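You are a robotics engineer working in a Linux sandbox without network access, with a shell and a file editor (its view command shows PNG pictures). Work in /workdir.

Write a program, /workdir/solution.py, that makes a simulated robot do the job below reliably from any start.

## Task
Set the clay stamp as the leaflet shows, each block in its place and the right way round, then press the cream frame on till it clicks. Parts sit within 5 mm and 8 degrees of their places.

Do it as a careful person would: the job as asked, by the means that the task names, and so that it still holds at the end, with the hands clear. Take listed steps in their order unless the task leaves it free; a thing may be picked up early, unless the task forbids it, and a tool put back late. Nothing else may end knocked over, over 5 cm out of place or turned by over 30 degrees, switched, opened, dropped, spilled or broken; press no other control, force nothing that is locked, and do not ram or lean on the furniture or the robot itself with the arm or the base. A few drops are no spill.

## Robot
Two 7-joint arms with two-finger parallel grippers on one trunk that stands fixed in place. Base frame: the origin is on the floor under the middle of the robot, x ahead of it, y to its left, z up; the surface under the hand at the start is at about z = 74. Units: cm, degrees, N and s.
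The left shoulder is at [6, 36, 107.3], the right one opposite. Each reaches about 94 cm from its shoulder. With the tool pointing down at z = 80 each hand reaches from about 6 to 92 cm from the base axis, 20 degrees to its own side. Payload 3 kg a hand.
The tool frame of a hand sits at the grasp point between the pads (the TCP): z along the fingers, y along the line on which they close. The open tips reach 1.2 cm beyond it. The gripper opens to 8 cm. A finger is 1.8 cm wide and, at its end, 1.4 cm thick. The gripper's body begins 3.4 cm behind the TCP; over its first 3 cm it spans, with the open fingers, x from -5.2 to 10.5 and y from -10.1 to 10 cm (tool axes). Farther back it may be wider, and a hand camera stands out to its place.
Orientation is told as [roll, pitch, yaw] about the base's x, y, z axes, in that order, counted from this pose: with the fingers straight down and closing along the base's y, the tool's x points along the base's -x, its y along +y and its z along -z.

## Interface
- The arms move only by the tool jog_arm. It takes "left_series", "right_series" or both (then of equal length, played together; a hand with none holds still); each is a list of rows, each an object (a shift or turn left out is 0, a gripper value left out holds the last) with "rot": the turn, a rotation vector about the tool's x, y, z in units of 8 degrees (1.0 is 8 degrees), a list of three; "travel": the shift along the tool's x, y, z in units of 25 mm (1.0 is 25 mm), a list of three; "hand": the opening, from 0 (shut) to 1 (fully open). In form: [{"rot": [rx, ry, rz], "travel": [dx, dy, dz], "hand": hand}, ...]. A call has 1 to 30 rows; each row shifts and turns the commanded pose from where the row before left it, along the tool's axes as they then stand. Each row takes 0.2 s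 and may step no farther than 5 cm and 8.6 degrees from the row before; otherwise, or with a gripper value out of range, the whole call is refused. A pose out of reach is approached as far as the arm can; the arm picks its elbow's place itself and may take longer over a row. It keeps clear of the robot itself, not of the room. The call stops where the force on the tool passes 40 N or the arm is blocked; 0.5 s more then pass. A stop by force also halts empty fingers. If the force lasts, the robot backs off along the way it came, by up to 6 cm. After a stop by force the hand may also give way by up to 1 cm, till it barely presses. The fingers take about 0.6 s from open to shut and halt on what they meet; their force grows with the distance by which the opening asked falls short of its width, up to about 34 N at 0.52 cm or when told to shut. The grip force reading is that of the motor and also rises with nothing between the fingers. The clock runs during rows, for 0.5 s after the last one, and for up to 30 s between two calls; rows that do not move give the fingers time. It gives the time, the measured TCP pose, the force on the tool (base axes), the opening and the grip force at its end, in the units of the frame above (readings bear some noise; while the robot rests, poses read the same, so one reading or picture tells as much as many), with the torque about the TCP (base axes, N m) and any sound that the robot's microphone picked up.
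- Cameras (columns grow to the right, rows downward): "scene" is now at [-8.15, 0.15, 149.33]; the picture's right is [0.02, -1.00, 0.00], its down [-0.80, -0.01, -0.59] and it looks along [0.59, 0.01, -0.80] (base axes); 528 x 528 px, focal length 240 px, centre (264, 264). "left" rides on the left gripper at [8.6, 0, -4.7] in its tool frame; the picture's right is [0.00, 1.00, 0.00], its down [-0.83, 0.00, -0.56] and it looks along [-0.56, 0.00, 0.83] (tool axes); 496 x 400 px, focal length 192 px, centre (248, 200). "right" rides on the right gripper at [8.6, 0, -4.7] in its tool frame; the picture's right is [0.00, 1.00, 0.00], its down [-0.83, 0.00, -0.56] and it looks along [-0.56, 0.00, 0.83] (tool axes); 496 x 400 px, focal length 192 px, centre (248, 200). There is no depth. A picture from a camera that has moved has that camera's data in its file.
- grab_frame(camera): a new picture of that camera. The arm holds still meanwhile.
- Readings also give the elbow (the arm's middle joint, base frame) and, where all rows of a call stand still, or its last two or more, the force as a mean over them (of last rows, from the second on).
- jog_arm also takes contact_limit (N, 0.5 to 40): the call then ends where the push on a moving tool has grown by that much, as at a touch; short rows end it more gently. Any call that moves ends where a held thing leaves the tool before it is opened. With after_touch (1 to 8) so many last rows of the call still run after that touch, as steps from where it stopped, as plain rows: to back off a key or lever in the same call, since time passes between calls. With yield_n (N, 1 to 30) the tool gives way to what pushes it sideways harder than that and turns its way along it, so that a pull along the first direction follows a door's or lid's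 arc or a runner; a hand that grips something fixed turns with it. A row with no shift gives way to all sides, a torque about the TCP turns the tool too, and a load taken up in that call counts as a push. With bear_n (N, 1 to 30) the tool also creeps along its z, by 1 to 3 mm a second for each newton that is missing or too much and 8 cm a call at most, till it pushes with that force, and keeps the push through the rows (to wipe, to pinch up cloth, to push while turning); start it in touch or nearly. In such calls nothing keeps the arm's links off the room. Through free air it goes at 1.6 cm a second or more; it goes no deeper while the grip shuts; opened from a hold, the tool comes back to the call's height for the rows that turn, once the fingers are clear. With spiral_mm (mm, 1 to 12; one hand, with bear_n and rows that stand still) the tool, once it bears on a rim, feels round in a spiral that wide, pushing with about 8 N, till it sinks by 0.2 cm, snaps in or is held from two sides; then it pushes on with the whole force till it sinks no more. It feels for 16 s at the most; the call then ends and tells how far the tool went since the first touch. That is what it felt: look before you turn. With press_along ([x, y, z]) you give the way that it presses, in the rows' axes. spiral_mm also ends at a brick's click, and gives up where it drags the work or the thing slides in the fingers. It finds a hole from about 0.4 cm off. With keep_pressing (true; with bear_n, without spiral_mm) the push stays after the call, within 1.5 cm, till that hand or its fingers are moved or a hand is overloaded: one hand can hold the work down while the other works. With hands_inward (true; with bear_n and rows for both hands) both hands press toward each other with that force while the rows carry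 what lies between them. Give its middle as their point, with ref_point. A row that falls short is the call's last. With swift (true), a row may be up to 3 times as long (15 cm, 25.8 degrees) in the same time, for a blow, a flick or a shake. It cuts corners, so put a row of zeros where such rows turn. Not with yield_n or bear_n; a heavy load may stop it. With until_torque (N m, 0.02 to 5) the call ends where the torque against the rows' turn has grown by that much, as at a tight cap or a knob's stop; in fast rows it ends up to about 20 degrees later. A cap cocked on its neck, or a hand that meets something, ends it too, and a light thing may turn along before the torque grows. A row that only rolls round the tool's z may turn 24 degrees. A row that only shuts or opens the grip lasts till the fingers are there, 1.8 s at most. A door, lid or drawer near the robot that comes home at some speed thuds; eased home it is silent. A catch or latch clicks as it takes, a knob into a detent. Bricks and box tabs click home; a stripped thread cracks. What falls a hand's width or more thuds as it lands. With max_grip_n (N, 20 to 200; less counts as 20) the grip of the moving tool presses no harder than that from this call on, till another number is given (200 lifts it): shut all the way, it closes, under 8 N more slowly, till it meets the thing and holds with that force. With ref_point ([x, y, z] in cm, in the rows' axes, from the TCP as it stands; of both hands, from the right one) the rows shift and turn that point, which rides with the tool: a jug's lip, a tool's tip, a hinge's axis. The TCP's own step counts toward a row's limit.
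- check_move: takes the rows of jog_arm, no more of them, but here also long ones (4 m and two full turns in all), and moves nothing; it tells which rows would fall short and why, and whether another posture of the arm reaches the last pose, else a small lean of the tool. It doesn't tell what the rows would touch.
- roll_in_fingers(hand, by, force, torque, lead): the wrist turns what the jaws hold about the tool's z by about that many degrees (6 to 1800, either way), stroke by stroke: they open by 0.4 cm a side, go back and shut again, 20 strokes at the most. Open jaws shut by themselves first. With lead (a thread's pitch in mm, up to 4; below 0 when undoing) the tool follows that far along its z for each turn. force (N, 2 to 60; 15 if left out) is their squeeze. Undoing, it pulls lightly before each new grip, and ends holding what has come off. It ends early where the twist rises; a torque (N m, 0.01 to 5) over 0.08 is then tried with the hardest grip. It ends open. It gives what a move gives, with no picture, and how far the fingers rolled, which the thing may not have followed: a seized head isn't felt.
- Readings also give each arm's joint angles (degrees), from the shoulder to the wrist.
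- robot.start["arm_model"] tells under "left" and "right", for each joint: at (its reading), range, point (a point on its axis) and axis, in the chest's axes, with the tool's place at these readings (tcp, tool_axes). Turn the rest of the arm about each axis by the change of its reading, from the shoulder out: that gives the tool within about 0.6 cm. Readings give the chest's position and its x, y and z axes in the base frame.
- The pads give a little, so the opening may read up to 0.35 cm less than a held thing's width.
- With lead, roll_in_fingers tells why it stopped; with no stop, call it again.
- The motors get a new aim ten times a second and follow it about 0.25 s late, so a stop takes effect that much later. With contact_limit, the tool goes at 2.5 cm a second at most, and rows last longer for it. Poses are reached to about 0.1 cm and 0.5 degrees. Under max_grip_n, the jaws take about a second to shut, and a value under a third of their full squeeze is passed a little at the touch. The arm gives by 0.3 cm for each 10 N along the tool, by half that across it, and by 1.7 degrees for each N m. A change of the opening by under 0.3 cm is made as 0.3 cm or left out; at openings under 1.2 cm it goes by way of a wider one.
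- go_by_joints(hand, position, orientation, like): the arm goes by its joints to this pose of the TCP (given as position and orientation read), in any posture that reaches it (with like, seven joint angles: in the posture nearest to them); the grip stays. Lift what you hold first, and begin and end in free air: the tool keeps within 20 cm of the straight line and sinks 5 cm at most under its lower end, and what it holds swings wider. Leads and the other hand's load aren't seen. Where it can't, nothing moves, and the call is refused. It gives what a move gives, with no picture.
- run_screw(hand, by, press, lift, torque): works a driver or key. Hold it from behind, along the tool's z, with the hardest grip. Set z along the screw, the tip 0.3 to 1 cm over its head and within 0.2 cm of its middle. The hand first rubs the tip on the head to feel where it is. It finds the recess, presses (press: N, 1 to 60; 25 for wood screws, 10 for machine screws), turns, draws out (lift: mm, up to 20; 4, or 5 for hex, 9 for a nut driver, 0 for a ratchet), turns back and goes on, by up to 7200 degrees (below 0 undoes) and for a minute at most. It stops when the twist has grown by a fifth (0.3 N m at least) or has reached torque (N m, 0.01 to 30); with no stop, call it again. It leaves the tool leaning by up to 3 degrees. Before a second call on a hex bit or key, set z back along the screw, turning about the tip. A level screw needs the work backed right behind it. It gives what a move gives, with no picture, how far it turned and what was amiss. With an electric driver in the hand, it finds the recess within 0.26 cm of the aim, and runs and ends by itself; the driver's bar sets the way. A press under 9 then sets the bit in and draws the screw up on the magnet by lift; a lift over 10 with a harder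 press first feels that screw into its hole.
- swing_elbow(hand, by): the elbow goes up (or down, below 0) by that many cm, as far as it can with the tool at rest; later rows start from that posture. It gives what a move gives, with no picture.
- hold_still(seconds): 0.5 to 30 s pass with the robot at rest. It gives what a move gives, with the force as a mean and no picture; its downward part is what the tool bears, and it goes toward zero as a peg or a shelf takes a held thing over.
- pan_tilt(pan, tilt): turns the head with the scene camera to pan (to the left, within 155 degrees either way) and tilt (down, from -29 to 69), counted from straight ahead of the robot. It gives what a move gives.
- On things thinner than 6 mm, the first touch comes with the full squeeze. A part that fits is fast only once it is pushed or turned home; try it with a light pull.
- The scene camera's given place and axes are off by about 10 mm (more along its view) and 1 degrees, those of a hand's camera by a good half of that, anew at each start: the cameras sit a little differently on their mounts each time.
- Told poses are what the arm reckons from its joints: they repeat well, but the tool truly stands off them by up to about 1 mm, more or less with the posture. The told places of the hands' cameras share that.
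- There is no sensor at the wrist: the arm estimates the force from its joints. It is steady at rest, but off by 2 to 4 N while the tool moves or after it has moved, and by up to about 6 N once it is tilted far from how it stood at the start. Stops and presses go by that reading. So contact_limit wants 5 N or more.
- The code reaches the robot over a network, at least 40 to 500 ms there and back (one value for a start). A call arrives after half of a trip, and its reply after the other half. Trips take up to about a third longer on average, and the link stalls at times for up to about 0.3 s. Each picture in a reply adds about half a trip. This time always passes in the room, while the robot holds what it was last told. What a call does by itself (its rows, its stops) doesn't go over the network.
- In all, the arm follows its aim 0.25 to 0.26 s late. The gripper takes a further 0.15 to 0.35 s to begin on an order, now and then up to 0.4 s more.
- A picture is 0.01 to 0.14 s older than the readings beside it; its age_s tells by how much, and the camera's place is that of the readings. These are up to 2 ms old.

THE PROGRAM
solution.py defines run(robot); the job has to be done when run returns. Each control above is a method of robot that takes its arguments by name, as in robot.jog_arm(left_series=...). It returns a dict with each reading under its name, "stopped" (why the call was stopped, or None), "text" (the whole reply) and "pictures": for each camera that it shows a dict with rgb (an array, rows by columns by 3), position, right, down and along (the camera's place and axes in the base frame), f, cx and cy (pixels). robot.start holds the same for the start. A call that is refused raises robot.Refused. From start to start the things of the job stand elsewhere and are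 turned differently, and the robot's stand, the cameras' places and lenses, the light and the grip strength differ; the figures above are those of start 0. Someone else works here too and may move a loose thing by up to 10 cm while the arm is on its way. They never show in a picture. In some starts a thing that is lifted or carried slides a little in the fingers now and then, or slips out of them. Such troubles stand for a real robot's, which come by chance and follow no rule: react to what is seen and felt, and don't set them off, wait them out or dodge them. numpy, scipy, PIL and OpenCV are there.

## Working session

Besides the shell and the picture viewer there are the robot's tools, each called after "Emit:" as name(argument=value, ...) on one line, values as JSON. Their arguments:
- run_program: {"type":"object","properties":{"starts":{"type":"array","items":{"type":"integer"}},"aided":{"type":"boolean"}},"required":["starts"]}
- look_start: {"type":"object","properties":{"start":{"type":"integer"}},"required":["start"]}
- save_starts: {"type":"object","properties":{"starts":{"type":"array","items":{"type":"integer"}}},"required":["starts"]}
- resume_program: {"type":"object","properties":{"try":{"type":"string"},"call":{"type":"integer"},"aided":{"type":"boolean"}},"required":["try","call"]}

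Start 0 reads:
time_s: 0.0
left_position: [50.15, 20.79, 103.13]
left_orientation: [0.0, 0.1, 0.0]
left_force: [0.0, 0.0, 0.0]
left_moment: [0.0, 0.0, 0.0]
left_opening: 8.0
left_grip_force: 0.0
left_joint angles: [12.9, -11.0, 6.0, 137.2, 1.5, 53.9, 17.9]
left_elbow: [7.8, 34.69, 139.87]
right_position: [51.02, -32.56, 100.73]
right_orientation: [0.0, 0.1, 0.0]
right_force: [0.0, 0.0, 0.0]
right_moment: [0.0, 0.0, 0.0]
right_opening: 8.0
right_grip_force: 0.2
right_joint angles: [-0.1, -11.7, 4.4, 141.8, 1.2, 49.9, 3.4]
right_elbow: [7.69, -35.39, 139.91]
chest position: [-0.01, 0.0, 107.31]
chest axes: [[1.0, 0.0, 0.0], [0.0, 1.0, 0.0], [0.0, 0.0, 1.0]]
head pan, tilt: [1.0, 53.6]
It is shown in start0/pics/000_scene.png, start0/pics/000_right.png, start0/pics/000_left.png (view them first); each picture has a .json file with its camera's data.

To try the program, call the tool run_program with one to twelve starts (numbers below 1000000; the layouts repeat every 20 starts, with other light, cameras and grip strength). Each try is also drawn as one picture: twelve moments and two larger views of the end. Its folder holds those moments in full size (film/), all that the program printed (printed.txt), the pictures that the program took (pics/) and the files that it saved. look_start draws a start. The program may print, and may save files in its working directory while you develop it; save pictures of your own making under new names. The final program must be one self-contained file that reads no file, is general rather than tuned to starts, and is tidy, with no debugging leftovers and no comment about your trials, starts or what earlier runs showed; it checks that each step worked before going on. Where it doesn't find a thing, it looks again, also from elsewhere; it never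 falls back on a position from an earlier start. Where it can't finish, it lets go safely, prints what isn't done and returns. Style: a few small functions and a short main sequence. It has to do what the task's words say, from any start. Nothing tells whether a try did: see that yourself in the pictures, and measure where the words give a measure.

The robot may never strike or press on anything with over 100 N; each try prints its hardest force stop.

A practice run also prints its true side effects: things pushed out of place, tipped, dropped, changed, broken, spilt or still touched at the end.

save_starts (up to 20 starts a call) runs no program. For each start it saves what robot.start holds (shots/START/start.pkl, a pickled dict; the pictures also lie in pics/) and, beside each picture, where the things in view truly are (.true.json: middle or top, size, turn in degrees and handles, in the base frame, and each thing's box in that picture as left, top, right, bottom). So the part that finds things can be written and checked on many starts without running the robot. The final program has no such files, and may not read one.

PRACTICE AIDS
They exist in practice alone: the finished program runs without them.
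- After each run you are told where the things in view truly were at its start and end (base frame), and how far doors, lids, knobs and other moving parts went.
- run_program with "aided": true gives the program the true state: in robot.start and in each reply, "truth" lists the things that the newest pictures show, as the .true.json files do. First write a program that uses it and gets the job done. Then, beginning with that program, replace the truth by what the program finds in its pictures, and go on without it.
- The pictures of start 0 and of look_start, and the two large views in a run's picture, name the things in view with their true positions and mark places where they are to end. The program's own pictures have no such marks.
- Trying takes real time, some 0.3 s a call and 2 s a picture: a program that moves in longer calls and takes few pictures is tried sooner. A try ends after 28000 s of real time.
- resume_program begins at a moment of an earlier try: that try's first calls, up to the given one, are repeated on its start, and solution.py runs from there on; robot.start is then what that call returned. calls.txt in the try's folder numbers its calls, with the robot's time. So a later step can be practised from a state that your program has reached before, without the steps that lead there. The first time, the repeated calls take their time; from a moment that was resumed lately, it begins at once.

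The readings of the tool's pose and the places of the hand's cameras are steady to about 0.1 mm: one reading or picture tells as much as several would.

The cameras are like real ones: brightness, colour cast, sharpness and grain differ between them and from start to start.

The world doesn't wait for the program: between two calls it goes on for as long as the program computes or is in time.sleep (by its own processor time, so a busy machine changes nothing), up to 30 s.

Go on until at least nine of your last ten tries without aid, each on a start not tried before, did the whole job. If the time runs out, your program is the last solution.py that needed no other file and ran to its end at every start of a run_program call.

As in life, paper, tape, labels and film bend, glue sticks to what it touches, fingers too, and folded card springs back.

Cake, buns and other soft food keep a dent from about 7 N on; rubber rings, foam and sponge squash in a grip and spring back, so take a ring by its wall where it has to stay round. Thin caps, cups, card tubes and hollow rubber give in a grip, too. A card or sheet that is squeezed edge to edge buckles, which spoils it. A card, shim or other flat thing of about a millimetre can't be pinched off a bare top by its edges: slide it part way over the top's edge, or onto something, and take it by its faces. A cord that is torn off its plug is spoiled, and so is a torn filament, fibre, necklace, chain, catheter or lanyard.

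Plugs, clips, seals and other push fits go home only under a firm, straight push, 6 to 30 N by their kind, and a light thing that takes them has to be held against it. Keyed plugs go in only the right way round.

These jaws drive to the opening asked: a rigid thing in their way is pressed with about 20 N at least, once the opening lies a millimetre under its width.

```bash
cd /workdir; ls -laR . | head -50; cat start0/pics/*.json
```

```text
.:
total 16
drwxr-xr-x  4 agent agent 4096 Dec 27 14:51 .
drwxr-xr-x 22 root  root  4096 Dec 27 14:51 ..
drwxr-xr-x  2 agent agent 4096 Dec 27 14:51 pics
drwxr-xr-x  3 agent agent 4096 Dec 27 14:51 start0

./pics:
total 8
drwxr-xr-x 2 agent agent 4096 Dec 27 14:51 .
drwxr-xr-x 4 agent agent 4096 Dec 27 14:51 ..

./start0:
total 12
drwxr-xr-x 3 agent agent 4096 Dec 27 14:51 .
drwxr-xr-x 4 agent agent 4096 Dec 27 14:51 ..
drwxr-xr-x 2 agent agent 4096 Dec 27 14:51 pics

./start0/pics:
total 916
drwxr-xr-x 2 agent agent   4096 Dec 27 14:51 .
drwxr-xr-x 3 agent agent   4096 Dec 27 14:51 ..
-rw-r--r-- 1 agent agent    195 Jan  1  1970 000_left.json
-rw-r--r-- 1 agent agent 247470 Jan  1  1970 000_left.png
-rw-r--r-- 1 agent agent    194 Jan  1  1970 000_right.json
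-rw-r--r-- 1 agent agent 233262 Jan  1  1970 000_right.png
-rw-r--r-- 1 agent agent    194 Jan  1  1970 000_scene.json
-rw-r--r-- 1 agent agent 433837 Jan  1  1970 000_scene.png
{"position": [41.67, 20.82, 107.89], "right": [-0.0003, 1.0, -0.0011], "down": [0.8284, 0.0009, 0.5602], "along": [0.5602, -0.0007, -0.8284], "f": 191.7, "cx": 248.0, "cy": 200.0, "age_s": 0.017}{"position": [42.42, -32.63, 105.41], "right": [-0.0004, 1.0, -0.0013], "down": [0.8279, 0.0011, 0.561], "along": [0.561, -0.0008, -0.8279], "f": 191.7, "cx": 248.0, "cy": 200.0, "age_s": 0.031}{"position": [-8.15, 0.15, 149.33], "right": [0.018, -0.9998, 0.0], "down": [-0.8044, -0.0145, -0.5939], "along": [0.5938, 0.0107, -0.8046], "f": 240.4, "cx": 264.0, "cy": 264.0, "age_s": 0.043}
```

View /workdir/start0/pics/000_scene.png

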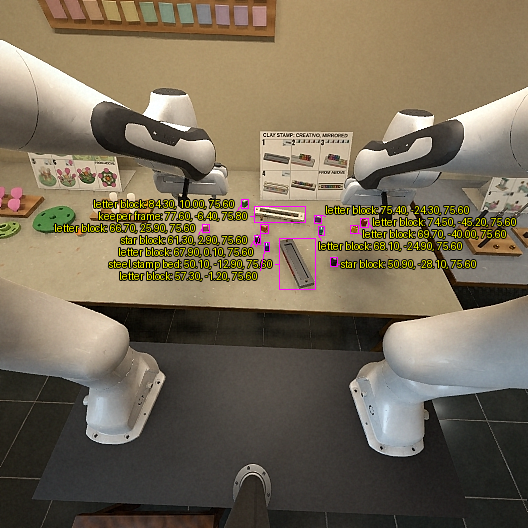

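View /workdir/start0/pics/000_right.png

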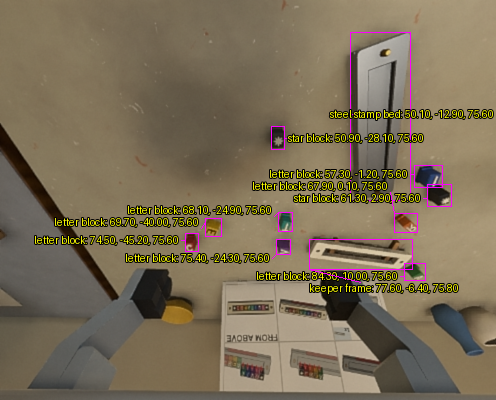

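View /workdir/start0/pics/000_left.png

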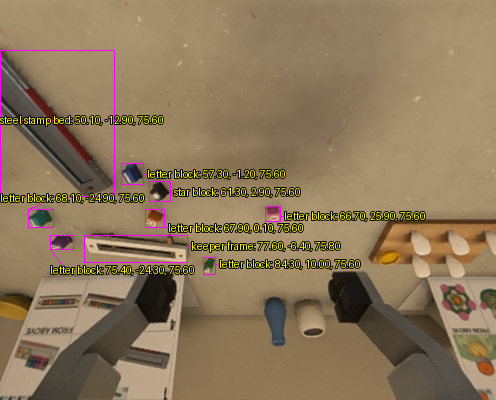

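Emit:
save_starts(starts=[0,1,2,3,4,5,6,7,8,9,10,11,12,13,14,15,16,17,18,19])

```text
shots/0: start.pkl, pics/000_scene.true.json, pics/000_right.true.json, pics/000_left.true.json
shots/1: start.pkl, pics/000_scene.true.json, pics/000_right.true.json, pics/000_left.true.json
shots/2: start.pkl, pics/000_scene.true.json, pics/000_right.true.json, pics/000_left.true.json
shots/3: start.pkl, pics/000_scene.true.json, pics/000_right.true.json, pics/000_left.true.json
shots/4: start.pkl, pics/000_scene.true.json, pics/000_right.true.json, pics/000_left.true.json
shots/5: start.pkl, pics/000_scene.true.json, pics/000_right.true.json, pics/000_left.true.json
shots/6: start.pkl, pics/000_scene.true.json, pics/000_right.true.json, pics/000_left.true.json
shots/7: start.pkl, pics/000_scene.true.json, pics/000_right.true.json, pics/000_left.true.json
shots/8: start.pkl, pics/000_scene.true.json, pics/000_right.true.json, pics/000_left.true.json
shots/9: start.pkl, pics/000_scene.true.json, pics/000_right.true.json, pics/000_left.true.json
shots/10: start.pkl, pics/000_scene.true.json, pics/000_right.true.json, pics/000_left.true.json
shots/11: start.pkl, pics/000_scene.true.json, pics/000_right.true.json, pics/000_left.true.json
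shots/12: start.pkl, pics/000_scene.true.json, pics/000_right.true.json, pics/000_left.true.json
shots/13: start.pkl, pics/000_scene.true.json, pics/000_right.true.json, pics/000_left.true.json
shots/14: start.pkl, pics/000_scene.true.json, pics/000_right.true.json, pics/000_left.true.json
shots/15: start.pkl, pics/000_scene.true.json, pics/000_right.true.json, pics/000_left.true.json
shots/16: start.pkl, pics/000_scene.true.json, pics/000_right.true.json, pics/000_left.true.json
shots/17: start.pkl, pics/000_scene.true.json, pics/000_right.true.json, pics/000_left.true.json
shots/18: start.pkl, pics/000_scene.true.json, pics/000_right.true.json, pics/000_left.true.json
shots/19: start.pkl, pics/000_scene.true.json, pics/000_right.true.json, pics/000_left.true.json
```

```bash
cd /workdir; ls -R shots | head -30; nproc; free -g; python3 -V; python3 -c "import cv2, scipy, numpy; print(cv2.__version__, scipy.__version__, numpy.__version__)"; pip list 2>/dev/null
```

```text
shots:
0
1
10
11
12
13
14
15
16
17
18
19
2
3
4
5
6
7
8
9

shots/0:
pics
start.pkl

shots/0/pics:
000_left.json
000_left.png
000_left.true.json
2
               total        used        free      shared  buff/cache   available
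Mem:               3           0           3           0           0           3
Swap:              0           0           0
Python 3.13.15
4.12.0 1.16.1 2.3.5
```

```bash
cd /workdir; cat shots/0/pics/000_scene.true.json; echo; python3 -c "
import pickle
d=pickle.load(open('shots/0/start.pkl','rb'))
for k,v in d.items():
    if k=='pictures':
        for c,p in v.items(): print(c,{a:(b if a!='rgb' else b.shape) for a,b in p.items()})
    else: print(k,':',v)
"
```

```text
{"time_s": 0.0, "things": [{"name": "steel stamp bed", "centre": [50.1, -12.9, 75.6], "size": [23.2, 6.0, 3.2], "yaw": -161.0, "tilt": 0, "foot_top_z": [74.0, 77.2], "box": [279, 238, 315, 289]}, {"name": "star block", "centre": [61.3, 2.9, 75.6], "size": [1.8, 3.0, 3.2], "yaw": -64.0, "tilt": 0, "foot_top_z": [74.0, 77.1], "box": [254, 235, 260, 244]}, {"name": "letter block", "centre": [74.5, -45.2, 75.6], "size": [1.8, 3.0, 3.2], "yaw": -86.0, "tilt": 0, "foot_top_z": [74.0, 77.1], "box": [360, 218, 368, 227]}, {"name": "letter block", "centre": [67.9, 0.1, 75.6], "size": [1.8, 3.0, 3.2], "yaw": -34.0, "tilt": 0, "foot_top_z": [74.0, 77.1], "box": [260, 224, 268, 233]}, {"name": "letter block", "centre": [69.7, -40.0, 75.6], "size": [1.8, 3.0, 3.2], "yaw": 155.0, "tilt": 0, "foot_top_z": [74.0, 77.1], "box": [350, 225, 358, 233]}, {"name": "letter block", "centre": [84.3, 10.0, 75.6], "size": [1.8, 3.0, 3.2], "yaw": 55.0, "tilt": 0, "foot_top_z": [74.0, 77.2], "box": [241, 199, 248, 208]}, {"name": "letter block", "centre": [68.1, -24.9, 75.6], "size": [1.8, 3.0, 3.2], "yaw": -99.0, "tilt": 0, "foot_top_z": [74.0, 77.2], "box": [318, 226, 324, 235]}, {"name": "letter block", "centre": [57.3, -1.2, 75.6], "size": [1.8, 3.0, 3.2], "yaw": -79.0, "tilt": 0, "foot_top_z": [74.0, 77.1], "box": [264, 242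, 269, 251]}, {"name": "letter block", "centre": [75.4, -24.3, 75.6], "size": [1.8, 3.0, 3.2], "yaw": 175.0, "tilt": 0, "foot_top_z": [74.0, 77.2], "box": [314, 215, 321, 223]}, {"name": "letter block", "centre": [66.7, 25.9, 75.6], "size": [1.8, 3.0, 3.2], "yaw": 10.0, "tilt": 0, "foot_top_z": [74.0, 77.1], "box": [202, 224, 209, 232]}, {"name": "star block", "centre": [50.9, -28.1, 75.6], "size": [1.8, 3.0, 3.2], "yaw": 94.0, "tilt": 0, "foot_top_z": [74.0, 77.1], "box": [330, 257, 337, 266]}, {"name": "keeper frame", "centre": [77.6, -6.4, 75.8], "size": [23.2, 5.0, 1.2], "yaw": 80.0, "tilt": 0, "foot_top_z": [75.2, 76.4], "box": [254, 206, 305, 222]}]}
stopped : None
text : time_s: 0.0
left_position: [50.15, 20.79, 103.13]
left_orientation: [0.0, 0.1, 0.0]
left_force: [0.0, 0.0, 0.0]
left_moment: [0.0, 0.0, 0.0]
left_opening: 8.0
left_grip_force: 0.0
left_joint angles: [12.9, -11.0, 6.0, 137.2, 1.5, 53.9, 17.9]
left_elbow: [7.8, 34.69, 139.87]
right_position: [51.02, -32.56, 100.73]
right_orientation: [0.0, 0.1, 0.0]
right_force: [0.0, 0.0, 0.0]
right_moment: [0.0, 0.0, 0.0]
right_opening: 8.0
right_grip_force: 0.2
right_joint angles: [-0.1, -11.7, 4.4, 141.8, 1.2, 49.9, 3.4]
right_elbow: [7.69, -35.39, 139.91]
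chest position: [-0.01, 0.0, 107.31]
chest axes: [[1.0, 0.0, 0.0], [0.0, 1.0, 0.0], [0.0, 0.0, 1.0]]
head pan, tilt: [1.0, 53.6]
time_s : 0.0
left_position : [50.15, 20.79, 103.13]
left_orientation : [0.0, 0.1, 0.0]
left_force : [0.0, 0.0, 0.0]
left_moment : [0.0, 0.0, 0.0]
left_opening : 8.0
left_grip_force : 0.0
left_joint angles : [12.9, -11.0, 6.0, 137.2, 1.5, 53.9, 17.9]
left_elbow : [7.8, 34.69, 139.87]
right_position : [51.02, -32.56, 100.73]
right_orientation : [0.0, 0.1, 0.0]
right_force : [0.0, 0.0, 0.0]
right_moment : [0.0, 0.0, 0.0]
right_opening : 8.0
right_grip_force : 0.2
right_joint angles : [-0.1, -11.7, 4.4, 141.8, 1.2, 49.9, 3.4]
right_elbow : [7.69, -35.39, 139.91]
chest position : [-0.01, 0.0, 107.31]
chest axes : [[1.0, 0.0, 0.0], [0.0, 1.0, 0.0], [0.0, 0.0, 1.0]]
head pan, tilt : [1.0, 53.6]
scene {'position': array([ -8.15,   0.15, 149.33]), 'right': array([ 0.018 , -0.9998,  0.    ]), 'down': array([-0.8044, -0.0145, -0.5939]), 'along': array([ 0.5938,  0.0107, -0.8046]), 'f': 240.4, 'cx': 264.0, 'cy': 264.0, 'age_s': 0.043, 'rgb': (528, 528, 3)}
right {'position': array([ 42.42, -32.63, 105.41]), 'right': array([-4.0e-04,  1.0e+00, -1.3e-03]), 'down': array([0.8279, 0.0011, 0.561 ]), 'along': array([ 5.610e-01, -8.000e-04, -8.279e-01]), 'f': 191.7, 'cx': 248.0, 'cy': 200.0, 'age_s': 0.031, 'rgb': (400, 496, 3)}
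left {'position': array([ 41.67,  20.82, 107.89]), 'right': array([-3.0e-04,  1.0e+00, -1.1e-03]), 'down': array([0.8284, 0.0009, 0.5602]), 'along': array([ 5.602e-01, -7.000e-04, -8.284e-01]), 'f': 191.7, 'cx': 248.0, 'cy': 200.0, 'age_s': 0.017, 'rgb': (400, 496, 3)}
arm_model : {'left': {'at': [12.87, -11.03, 5.99, 137.21, 1.46, 53.88, 17.9], 'range': [[-164.0, 164.0], [-99.0, 99.0], [-164.0, 164.0], [6.0, 174.0], [-164.0, 164.0], [-33.0, 179.0], [-209.0, 119.0]], 'point': [[6.0, 36.0, 0.0], [6.0, 36.0, 0.0], [0.1, 37.35, 31.02], [7.76, 34.71, 32.59], [41.81, 23.49, 16.54], [41.81, 23.49, 16.54], [50.17, 20.79, 5.83]], 'axis': [[0.0, 0.0, -1.0], [0.2228, 0.9749, 0.0], [0.1866, -0.0426, -0.9815], [0.3214, 0.9467, 0.02], [-0.7675, 0.2481, 0.5911], [0.3072, 0.9517, -0.0005], [0.0019, -0.0001, 1.0]], 'slides': [False, False, False, False, False, False, False], 'tcp': [50.15, 20.79, -4.17], 'tool_axes': [[-1.0, -0.0002, 0.0019], [-0.0002, 1.0, 0.0001], [-0.0019, 0.0001, -1.0]]}, 'right': {'at': [-0.08, -11.68, 4.37, 141.84, 1.16, 49.86, 3.42], 'range': [[-164.0, 164.0], [-99.0, 99.0], [-164.0, 164.0], [6.0, 174.0], [-164.0, 164.0], [-33.0, 179.0], [-209.0, 119.0]], 'point': [[6.0, -36.0, 0.0], [6.0, -36.0, 0.0], [-0.4, -35.99, 30.95], [7.66, -35.37, 32.61], [42.24, -33.12, 14.13], [42.24, -33.12, 14.13], [51.02, -32.59, 3.42]], 'axis': [[0.0, 0.0, 1.0], [0.0014, 1.0, 0.0], [-0.2024, 0.0003, 0.9793], [-0.0733, 0.9972, -0.0154], [0.7625, 0.0461, -0.6454], [-0.0602, 0.9982, 0.0001], [-0.001, 0.0, -1.0]], 'slides': [False, False, False, False, False, False, False], 'tcp': [51.01, -32.59, -6.58], 'tool_axes': [[-1.0, -0.0005, 0.001], [-0.0005, 1.0, 0.0], [-0.001, 0.0, -1.0]]}}
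```

```bash
cd /workdir; mkdir -p tmp; python3 -c "
from PIL import Image
im=Image.open('shots/0/pics/000_scene.png').crop((180,110,400,310)).resize((1100,1000),Image.LANCZOS); im.save('tmp/a.png')
im=Image.open('shots/0/pics/000_right.png').rotate(180).resize((1240,1000),Image.LANCZOS); im.save('tmp/b.png')
"
```

```text
(no output)
```

View /workdir/tmp/a.png

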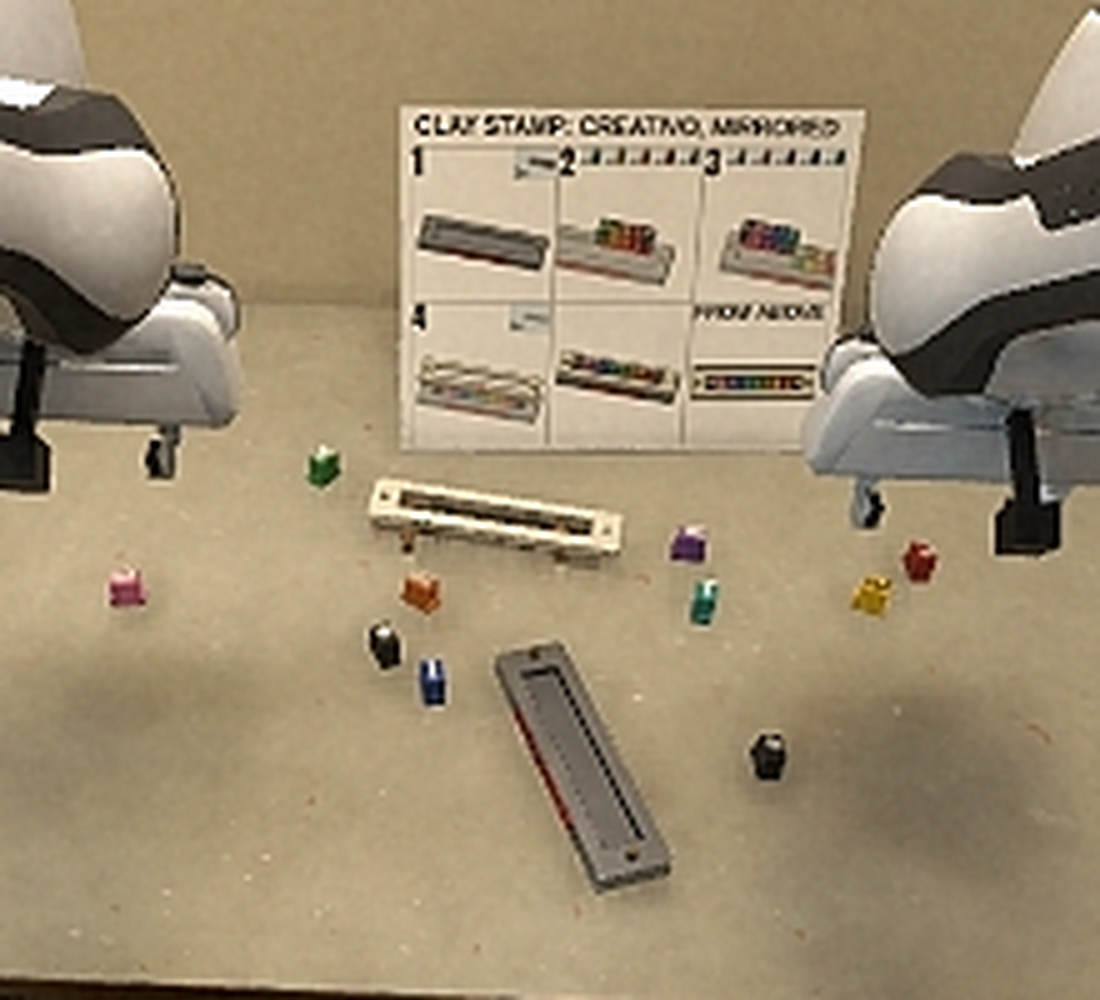

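View /workdir/tmp/b.png

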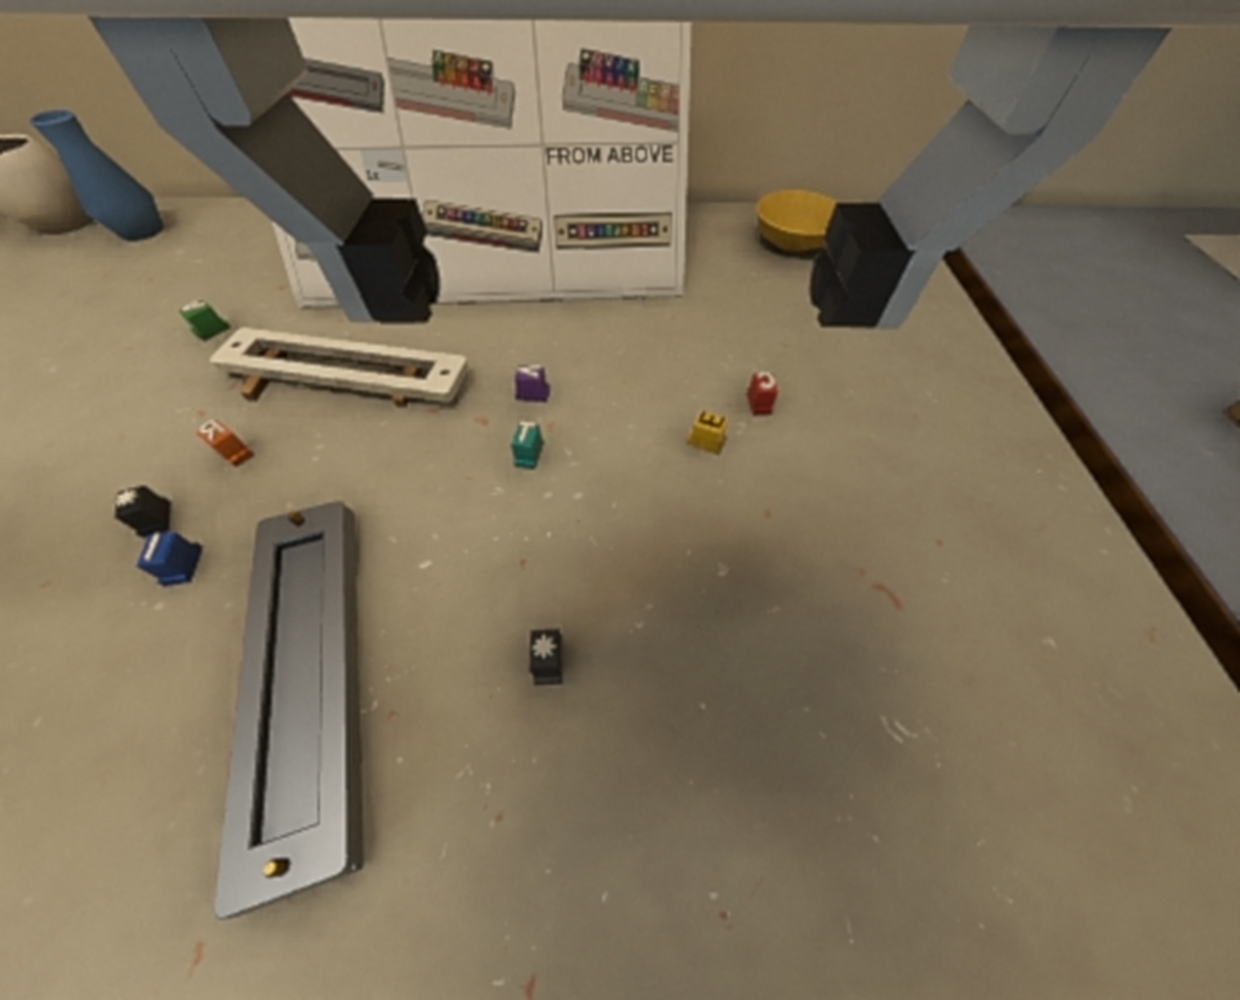

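```bash
cd /workdir; python3 -c "
import json,pickle
for s in range(20):
    d=pickle.load(open(f'shots/{s}/start.pkl','rb'))
    th={}
    for c in ['scene','left','right']:
        for t in json.load(open(f'shots/{s}/pics/000_{c}.true.json'))['things']:
            th[(t['name'],tuple(t['centre']))]=t
    print(s,d['left_position'],d['right_position'],d['chest position'],d['head pan, tilt'], d['pictures']['left']['f'],d['pictures']['scene']['f'])
    for k,t in sorted(th.items()):
        print('   ',t['name'],t['centre'],t['size'],t['yaw'],t['tilt'],t['foot_top_z'])
" > tmp/truth.txt; head -70 tmp/truth.txt; grep -v "^   " tmp/truth.txt; grep -E "bed|frame" tmp/truth.txt
```

```text
0 [50.15, 20.79, 103.13] [51.02, -32.56, 100.73] [-0.01, 0.0, 107.31] [1.0, 53.6] 191.7 240.4
    keeper frame [77.6, -6.4, 75.8] [23.2, 5.0, 1.2] 80.0 0 [75.2, 76.4]
    letter block [57.3, -1.2, 75.6] [1.8, 3.0, 3.2] -79.0 0 [74.0, 77.1]
    letter block [66.7, 25.9, 75.6] [1.8, 3.0, 3.2] 10.0 0 [74.0, 77.1]
    letter block [67.9, 0.1, 75.6] [1.8, 3.0, 3.2] -34.0 0 [74.0, 77.1]
    letter block [68.1, -24.9, 75.6] [1.8, 3.0, 3.2] -99.0 0 [74.0, 77.2]
    letter block [69.7, -40.0, 75.6] [1.8, 3.0, 3.2] 155.0 0 [74.0, 77.1]
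    letter block [74.5, -45.2, 75.6] [1.8, 3.0, 3.2] -86.0 0 [74.0, 77.1]
    letter block [75.4, -24.3, 75.6] [1.8, 3.0, 3.2] 175.0 0 [74.0, 77.2]
    letter block [84.3, 10.0, 75.6] [1.8, 3.0, 3.2] 55.0 0 [74.0, 77.2]
    star block [50.9, -28.1, 75.6] [1.8, 3.0, 3.2] 94.0 0 [74.0, 77.1]
    star block [61.3, 2.9, 75.6] [1.8, 3.0, 3.2] -64.0 0 [74.0, 77.1]
    steel stamp bed [50.1, -12.9, 75.6] [23.2, 6.0, 3.2] -161.0 0 [74.0, 77.2]
1 [46.05, 25.3, 107.28] [65.03, -23.66, 105.88] [-0.0, -0.0, 107.3] [3.9, 51.4] 191.7 251.1
    frame rest [77.5, -8.8, 74.6] [15.0, 6.8, 1.2] -95.0 0 [74.0, 75.2]
    keeper frame [77.5, -8.8, 75.8] [23.2, 5.0, 1.2] -95.0 0 [75.2, 76.4]
    letter block [57.1, 8.9, 75.6] [1.8, 3.0, 3.2] -88.0 0 [74.0, 77.1]
    letter block [57.1, 14.7, 75.6] [1.8, 3.0, 3.2] -123.0 0 [74.0, 77.1]
    letter block [63.0, -25.0, 75.6] [1.8, 3.0, 3.2] -101.0 0 [74.0, 77.2]
    letter block [68.5, -27.1, 75.6] [1.8, 3.0, 3.2] -135.0 0 [74.0, 77.1]
    letter block [68.6, -19.4, 75.6] [1.8, 3.0, 3.2] 77.0 0 [74.0, 77.1]
    letter block [71.6, -38.0, 75.6] [1.8, 3.0, 3.2] 0.0 0 [74.0, 77.1]
    letter block [71.8, 28.8, 75.6] [1.8, 3.0, 3.2] -117.0 0 [74.0, 77.1]
    letter block [87.5, 11.8, 75.6] [1.8, 3.0, 3.2] 23.0 0 [74.0, 77.1]
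    stamp leaflet [96.7, -17.4, 87.3] [42.0, 19.3, 26.5] -101.0 0 [74.0, 100.5]
    star block [50.9, -29.9, 75.6] [1.8, 3.0, 3.2] 106.0 0 [74.0, 77.1]
    star block [71.6, 12.3, 75.6] [1.8, 3.0, 3.2] 40.0 0 [74.0, 77.1]
    steel stamp bed [61.7, -4.9, 75.6] [23.2, 6.0, 3.2] -126.0 0 [74.0, 77.2]
2 [38.98, 35.96, 101.72] [40.78, -4.75, 105.55] [-0.0, 0.02, 107.29] [2.2, 48.8] 191.7 258.1
    frame rest [68.0, -1.0, 74.6] [15.0, 6.8, 1.2] -90.0 0 [74.0, 75.2]
    keeper frame [71.3, -3.8, 75.7] [23.2, 5.0, 1.2] 98.0 13 [74.0, 77.4]
    letter block [41.4, -10.2, 75.6] [1.8, 3.0, 3.2] -131.0 0 [74.0, 77.2]
    letter block [43.9, 21.6, 75.6] [1.8, 3.0, 3.2] 100.0 0 [74.0, 77.1]
    letter block [45.6, 29.7, 75.6] [1.8, 3.0, 3.2] -47.0 0 [74.0, 77.1]
    letter block [47.0, -32.4, 75.6] [1.8, 3.0, 3.2] -94.0 0 [74.0, 77.1]
    letter block [53.6, 37.9, 75.6] [1.8, 3.0, 3.2] -55.0 0 [74.0, 77.1]
    letter block [62.0, -28.4, 75.6] [1.8, 3.0, 3.2] 157.0 0 [74.0, 77.1]
    letter block [66.7, 13.7, 75.6] [1.8, 3.0, 3.2] -70.0 0 [74.0, 77.1]
    letter block [78.7, -26.4, 75.6] [1.8, 3.0, 3.2] 92.0 0 [74.0, 77.1]
    star block [41.9, -30.9, 75.6] [1.8, 3.0, 3.2] 168.0 0 [74.0, 77.1]
    star block [52.9, 30.4, 75.6] [1.8, 3.0, 3.2] -90.0 0 [74.0, 77.1]
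    steel stamp bed [40.9, 5.3, 75.6] [23.2, 6.0, 3.2] 60.0 0 [74.0, 77.2]
3 [46.99, 22.94, 102.71] [51.79, -22.57, 105.94] [0.01, -0.02, 107.3] [3.4, 52.1] 191.7 238.4
    keeper frame [77.7, -3.3, 75.8] [23.2, 5.0, 1.2] -91.0 0 [75.2, 76.4]
    letter block [60.0, 13.7, 75.6] [1.8, 3.0, 3.2] 58.0 0 [74.0, 77.1]
    letter block [66.6, -33.7, 75.6] [1.8, 3.0, 3.2] -3.0 0 [74.0, 77.1]
    letter block [66.6, 30.6, 75.6] [1.8, 3.0, 3.2] -100.0 0 [74.0, 77.1]
    letter block [71.2, -16.8, 75.6] [1.8, 3.0, 3.2] -77.0 0 [74.0, 77.2]
    letter block [72.3, -27.3, 75.6] [1.8, 3.0, 3.2] 176.0 0 [74.0, 77.2]
    letter block [76.5, 11.6, 75.6] [1.8, 3.0, 3.2] 95.0 0 [74.0, 77.1]
    letter block [77.8, -32.1, 75.6] [1.8, 3.0, 3.2] -90.0 0 [74.0, 77.1]
    letter block [82.4, 26.9, 75.6] [1.8, 3.0, 3.2] 49.0 0 [74.0, 77.2]
    star block [53.6, -26.6, 75.6] [1.8, 3.0, 3.2] -113.0 0 [74.0, 77.1]
    star block [68.3, 15.3, 75.6] [1.8, 3.0, 3.2] 33.0 0 [74.0, 77.1]
    steel stamp bed [60.7, -5.7, 75.6] [23.2, 6.0, 3.2] -161.0 0 [74.0, 77.2]
4 [47.73, 39.21, 107.22] [54.96, -4.54, 98.41] [0.01, -0.01, 107.3] [13.9, 56.6] 191.7 266.6
    frame rest [67.0, 15.8, 74.6] [15.0, 6.8, 1.2] -92.0 0 [74.0, 75.2]
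    keeper frame [67.0, 15.8, 75.8] [23.2, 5.0, 1.2] -92.0 0 [75.2, 76.4]
    letter block [44.9, 32.6, 75.6] [1.8, 3.0, 3.2] 99.0 0 [74.0, 77.1]
    letter block [47.9, 37.4, 75.6] [1.8, 3.0, 3.2] 136.0 0 [74.0, 77.1]
    letter block [52.2, 25.5, 75.6] [1.8, 3.0, 3.2] -176.0 0 [74.0, 77.1]
    letter block [53.3, -9.7, 75.6] [1.8, 3.0, 3.2] -147.0 0 [74.0, 77.1]
    letter block [53.4, 36.7, 75.6] [1.8, 3.0, 3.2] -55.0 0 [74.0, 77.1]
    letter block [63.0, -15.7, 75.6] [1.8, 3.0, 3.2] 162.0 0 [74.0, 77.2]
    letter block [73.3, 2.2, 75.6] [1.8, 3.0, 3.2] -132.0 0 [74.0, 77.2]
    letter block [75.2, -10.1, 75.6] [1.8, 3.0, 3.2] -55.0 0 [74.0, 77.1]
    stamp leaflet [93.0, 9.8, 87.3] [42.0, 19.3, 26.5] -97.0 0 [74.0, 100.5]
    star block [63.3, 31.9, 75.6] [1.8, 3.0, 3.2] 131.0 0 [74.0, 77.1]
    star block [67.9, -21.2, 75.6] [1.8, 3.0, 3.2] 87.0 0 [74.0, 77.1]
    steel stamp bed [40.1, 12.2, 75.6] [23.2, 6.0, 3.2] -154.0 0 [74.0, 77.2]
0 [50.15, 20.79, 103.13] [51.02, -32.56, 100.73] [-0.01, 0.0, 107.31] [1.0, 53.6] 191.7 240.4
1 [46.05, 25.3, 107.28] [65.03, -23.66, 105.88] [-0.0, -0.0, 107.3] [3.9, 51.4] 191.7 251.1
2 [38.98, 35.96, 101.72] [40.78, -4.75, 105.55] [-0.0, 0.02, 107.29] [2.2, 48.8] 191.7 258.1
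3 [46.99, 22.94, 102.71] [51.79, -22.57, 105.94] [0.01, -0.02, 107.3] [3.4, 52.1] 191.7 238.4
4 [47.73, 39.21, 107.22] [54.96, -4.54, 98.41] [0.01, -0.01, 107.3] [13.9, 56.6] 191.7 266.6
5 [58.28, 24.81, 101.29] [53.37, -19.54, 103.42] [-0.0, -0.02, 107.3] [-4.0, 49.7] 191.7 232.4
6 [49.96, 16.42, 107.09] [56.44, -29.3, 104.53] [0.0, 0.0, 107.3] [-2.6, 39.3] 191.7 250.6
7 [56.6, 28.03, 100.39] [61.91, -30.84, 98.32] [0.0, 0.01, 107.3] [-3.7, 54.5] 191.7 215.1
8 [51.49, 20.66, 102.68] [57.21, -14.25, 102.68] [-0.0, 0.01, 107.29] [0.9, 47.9] 191.7 204.0
9 [42.37, 29.95, 102.99] [48.18, -5.79, 103.74] [0.0, 0.01, 107.3] [2.6, 39.2] 191.7 223.8
10 [59.16, 22.79, 100.7] [54.36, -17.07, 107.73] [-0.0, -0.0, 107.3] [1.1, 51.6] 191.7 235.9
11 [54.02, 19.51, 103.26] [53.18, -28.35, 104.74] [0.01, 0.01, 107.3] [3.2, 56.0] 191.7 205.0
12 [54.27, 15.32, 104.21] [58.79, -22.34, 102.46] [0.0, -0.0, 107.3] [-7.3, 46.7] 191.7 219.3
13 [48.48, 32.09, 107.22] [51.77, -9.84, 100.54] [0.0, 0.01, 107.31] [-1.8, 49.0] 191.7 249.7
14 [58.35, 20.93, 104.81] [55.6, -17.25, 107.95] [0.01, 0.0, 107.3] [1.3, 47.7] 191.7 219.0
15 [55.76, 37.03, 99.69] [58.31, -17.17, 101.84] [-0.0, -0.0, 107.3] [5.3, 48.7] 191.7 224.7
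16 [63.33, 23.7, 101.07] [63.2, -27.01, 106.3] [-0.01, -0.0, 107.29] [-9.4, 53.8] 191.7 197.2
17 [46.12, 39.35, 107.17] [47.97, -7.16, 100.4] [-0.01, 0.01, 107.29] [10.2, 48.5] 191.7 208.6
18 [55.5, 22.8, 103.51] [57.37, -32.59, 105.96] [-0.0, 0.02, 107.29] [-10.4, 36.7] 191.7 229.8
19 [50.0, 17.97, 104.13] [65.42, -21.51, 108.18] [0.01, 0.0, 107.29] [-7.9, 51.7] 191.7 229.5
    keeper frame [77.6, -6.4, 75.8] [23.2, 5.0, 1.2] 80.0 0 [75.2, 76.4]
    steel stamp bed [50.1, -12.9, 75.6] [23.2, 6.0, 3.2] -161.0 0 [74.0, 77.2]
    frame rest [77.5, -8.8, 74.6] [15.0, 6.8, 1.2] -95.0 0 [74.0, 75.2]
    keeper frame [77.5, -8.8, 75.8] [23.2, 5.0, 1.2] -95.0 0 [75.2, 76.4]
    steel stamp bed [61.7, -4.9, 75.6] [23.2, 6.0, 3.2] -126.0 0 [74.0, 77.2]
    frame rest [68.0, -1.0, 74.6] [15.0, 6.8, 1.2] -90.0 0 [74.0, 75.2]
    keeper frame [71.3, -3.8, 75.7] [23.2, 5.0, 1.2] 98.0 13 [74.0, 77.4]
    steel stamp bed [40.9, 5.3, 75.6] [23.2, 6.0, 3.2] 60.0 0 [74.0, 77.2]
    keeper frame [77.7, -3.3, 75.8] [23.2, 5.0, 1.2] -91.0 0 [75.2, 76.4]
    steel stamp bed [60.7, -5.7, 75.6] [23.2, 6.0, 3.2] -161.0 0 [74.0, 77.2]
    frame rest [67.0, 15.8, 74.6] [15.0, 6.8, 1.2] -92.0 0 [74.0, 75.2]
    keeper frame [67.0, 15.8, 75.8] [23.2, 5.0, 1.2] -92.0 0 [75.2, 76.4]
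    steel stamp bed [40.1, 12.2, 75.6] [23.2, 6.0, 3.2] -154.0 0 [74.0, 77.2]
    frame rest [72.0, -6.2, 74.6] [15.0, 6.8, 1.2] -82.0 0 [74.0, 75.2]
    keeper frame [72.0, -6.2, 75.8] [23.2, 5.0, 1.2] -82.0 0 [75.2, 76.4]
    steel stamp bed [57.5, -6.7, 75.6] [23.2, 6.0, 3.2] 89.0 0 [74.0, 77.2]
    frame rest [73.2, -17.1, 74.6] [15.0, 6.8, 1.2] -64.0 0 [74.0, 75.2]
    keeper frame [74.4, -18.2, 75.8] [23.2, 5.0, 1.2] -93.0 0 [75.2, 76.4]
    steel stamp bed [50.5, -8.9, 75.6] [23.2, 6.0, 3.2] 72.0 0 [74.0, 77.2]
    frame rest [79.8, 4.6, 74.6] [15.0, 6.8, 1.2] -97.0 0 [74.0, 75.2]
    keeper frame [79.8, 4.6, 75.8] [23.2, 5.0, 1.2] -97.0 0 [75.2, 76.4]
    steel stamp bed [60.4, -3.5, 75.6] [23.2, 6.0, 3.2] -168.0 0 [74.0, 77.2]
    frame rest [81.3, -2.6, 74.6] [15.0, 6.8, 1.2] -94.0 0 [74.0, 75.2]
    keeper frame [81.3, -2.6, 75.8] [23.2, 5.0, 1.2] -94.0 0 [75.2, 76.4]
    steel stamp bed [57.3, -8.9, 75.6] [23.2, 6.0, 3.2] 11.0 0 [74.0, 77.2]
    frame rest [71.9, -0.1, 74.6] [15.0, 6.8, 1.2] -92.0 0 [74.0, 75.2]
    keeper frame [71.9, -0.1, 75.8] [23.2, 5.0, 1.2] -92.0 0 [75.2, 76.4]
    steel stamp bed [59.0, 0.8, 75.6] [23.2, 6.0, 3.2] 105.0 0 [74.0, 77.2]
    keeper frame [80.4, -5.9, 75.8] [23.2, 5.0, 1.2] 84.0 0 [75.2, 76.4]
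    steel stamp bed [68.8, -6.6, 75.6] [23.2, 6.0, 3.2] 101.0 0 [74.0, 77.2]
    frame rest [59.2, -9.4, 74.6] [15.0, 6.8, 1.2] -68.0 0 [74.0, 75.2]
    keeper frame [62.9, -9.3, 75.3] [23.2, 5.0, 1.2] 104.0 18 [74.0, 76.7]
    steel stamp bed [38.4, -11.9, 75.6] [23.2, 6.0, 3.2] -114.0 0 [74.0, 77.2]
    frame rest [82.6, -6.7, 74.6] [15.0, 6.8, 1.2] -91.0 0 [74.0, 75.2]
    keeper frame [82.6, -6.7, 75.8] [23.2, 5.0, 1.2] -91.0 0 [75.2, 76.4]
    steel stamp bed [61.4, -10.2, 75.6] [23.2, 6.0, 3.2] 12.0 0 [74.0, 77.2]
    frame rest [66.5, 1.7, 74.6] [15.0, 6.8, 1.2] -111.0 0 [74.0, 75.2]
    keeper frame [66.5, 1.7, 75.8] [23.2, 5.0, 1.2] -111.0 0 [75.2, 76.4]
    steel stamp bed [51.5, 1.7, 75.6] [23.2, 6.0, 3.2] 101.0 0 [74.0, 77.2]
    frame rest [68.9, -2.9, 74.6] [15.0, 6.8, 1.2] -102.0 0 [74.0, 75.2]
    keeper frame [68.9, -2.9, 75.8] [23.2, 5.0, 1.2] -102.0 0 [75.2, 76.4]
    steel stamp bed [50.7, -4.7, 75.6] [23.2, 6.0, 3.2] 128.0 0 [74.0, 77.2]
    frame rest [73.0, -1.0, 74.6] [15.0, 6.8, 1.2] -90.0 0 [74.0, 75.2]
    keeper frame [70.3, -3.1, 75.8] [23.2, 5.0, 1.2] 101.0 0 [75.2, 76.4]
    steel stamp bed [45.5, 0.6, 75.6] [23.2, 6.0, 3.2] 15.0 0 [74.0, 77.2]
    frame rest [73.0, -6.0, 74.6] [15.0, 6.8, 1.2] -90.0 0 [74.0, 75.2]
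    keeper frame [73.0, -6.0, 75.8] [23.2, 5.0, 1.2] -90.0 0 [75.2, 76.4]
    steel stamp bed [55.8, -4.8, 75.6] [23.2, 6.0, 3.2] 161.0 0 [74.0, 77.2]
    frame rest [67.9, 7.3, 74.6] [15.0, 6.8, 1.2] -73.0 0 [74.0, 75.2]
    keeper frame [64.9, 3.9, 75.6] [23.2, 5.0, 1.2] -77.0 15 [74.0, 77.2]
    steel stamp bed [47.8, 7.8, 75.6] [23.2, 6.0, 3.2] -60.0 0 [74.0, 77.2]
    keeper frame [76.5, -4.8, 75.8] [23.2, 5.0, 1.2] -82.0 0 [75.2, 76.4]
    steel stamp bed [57.4, -16.5, 75.6] [23.2, 6.0, 3.2] 174.0 0 [74.0, 77.2]
    frame rest [68.0, -6.0, 74.6] [15.0, 6.8, 1.2] -90.0 0 [74.0, 75.2]
    keeper frame [70.2, -6.0, 75.8] [23.2, 5.0, 1.2] 82.0 0 [75.2, 76.4]
    steel stamp bed [43.5, -5.0, 75.6] [23.2, 6.0, 3.2] -175.0 0 [74.0, 77.2]
```

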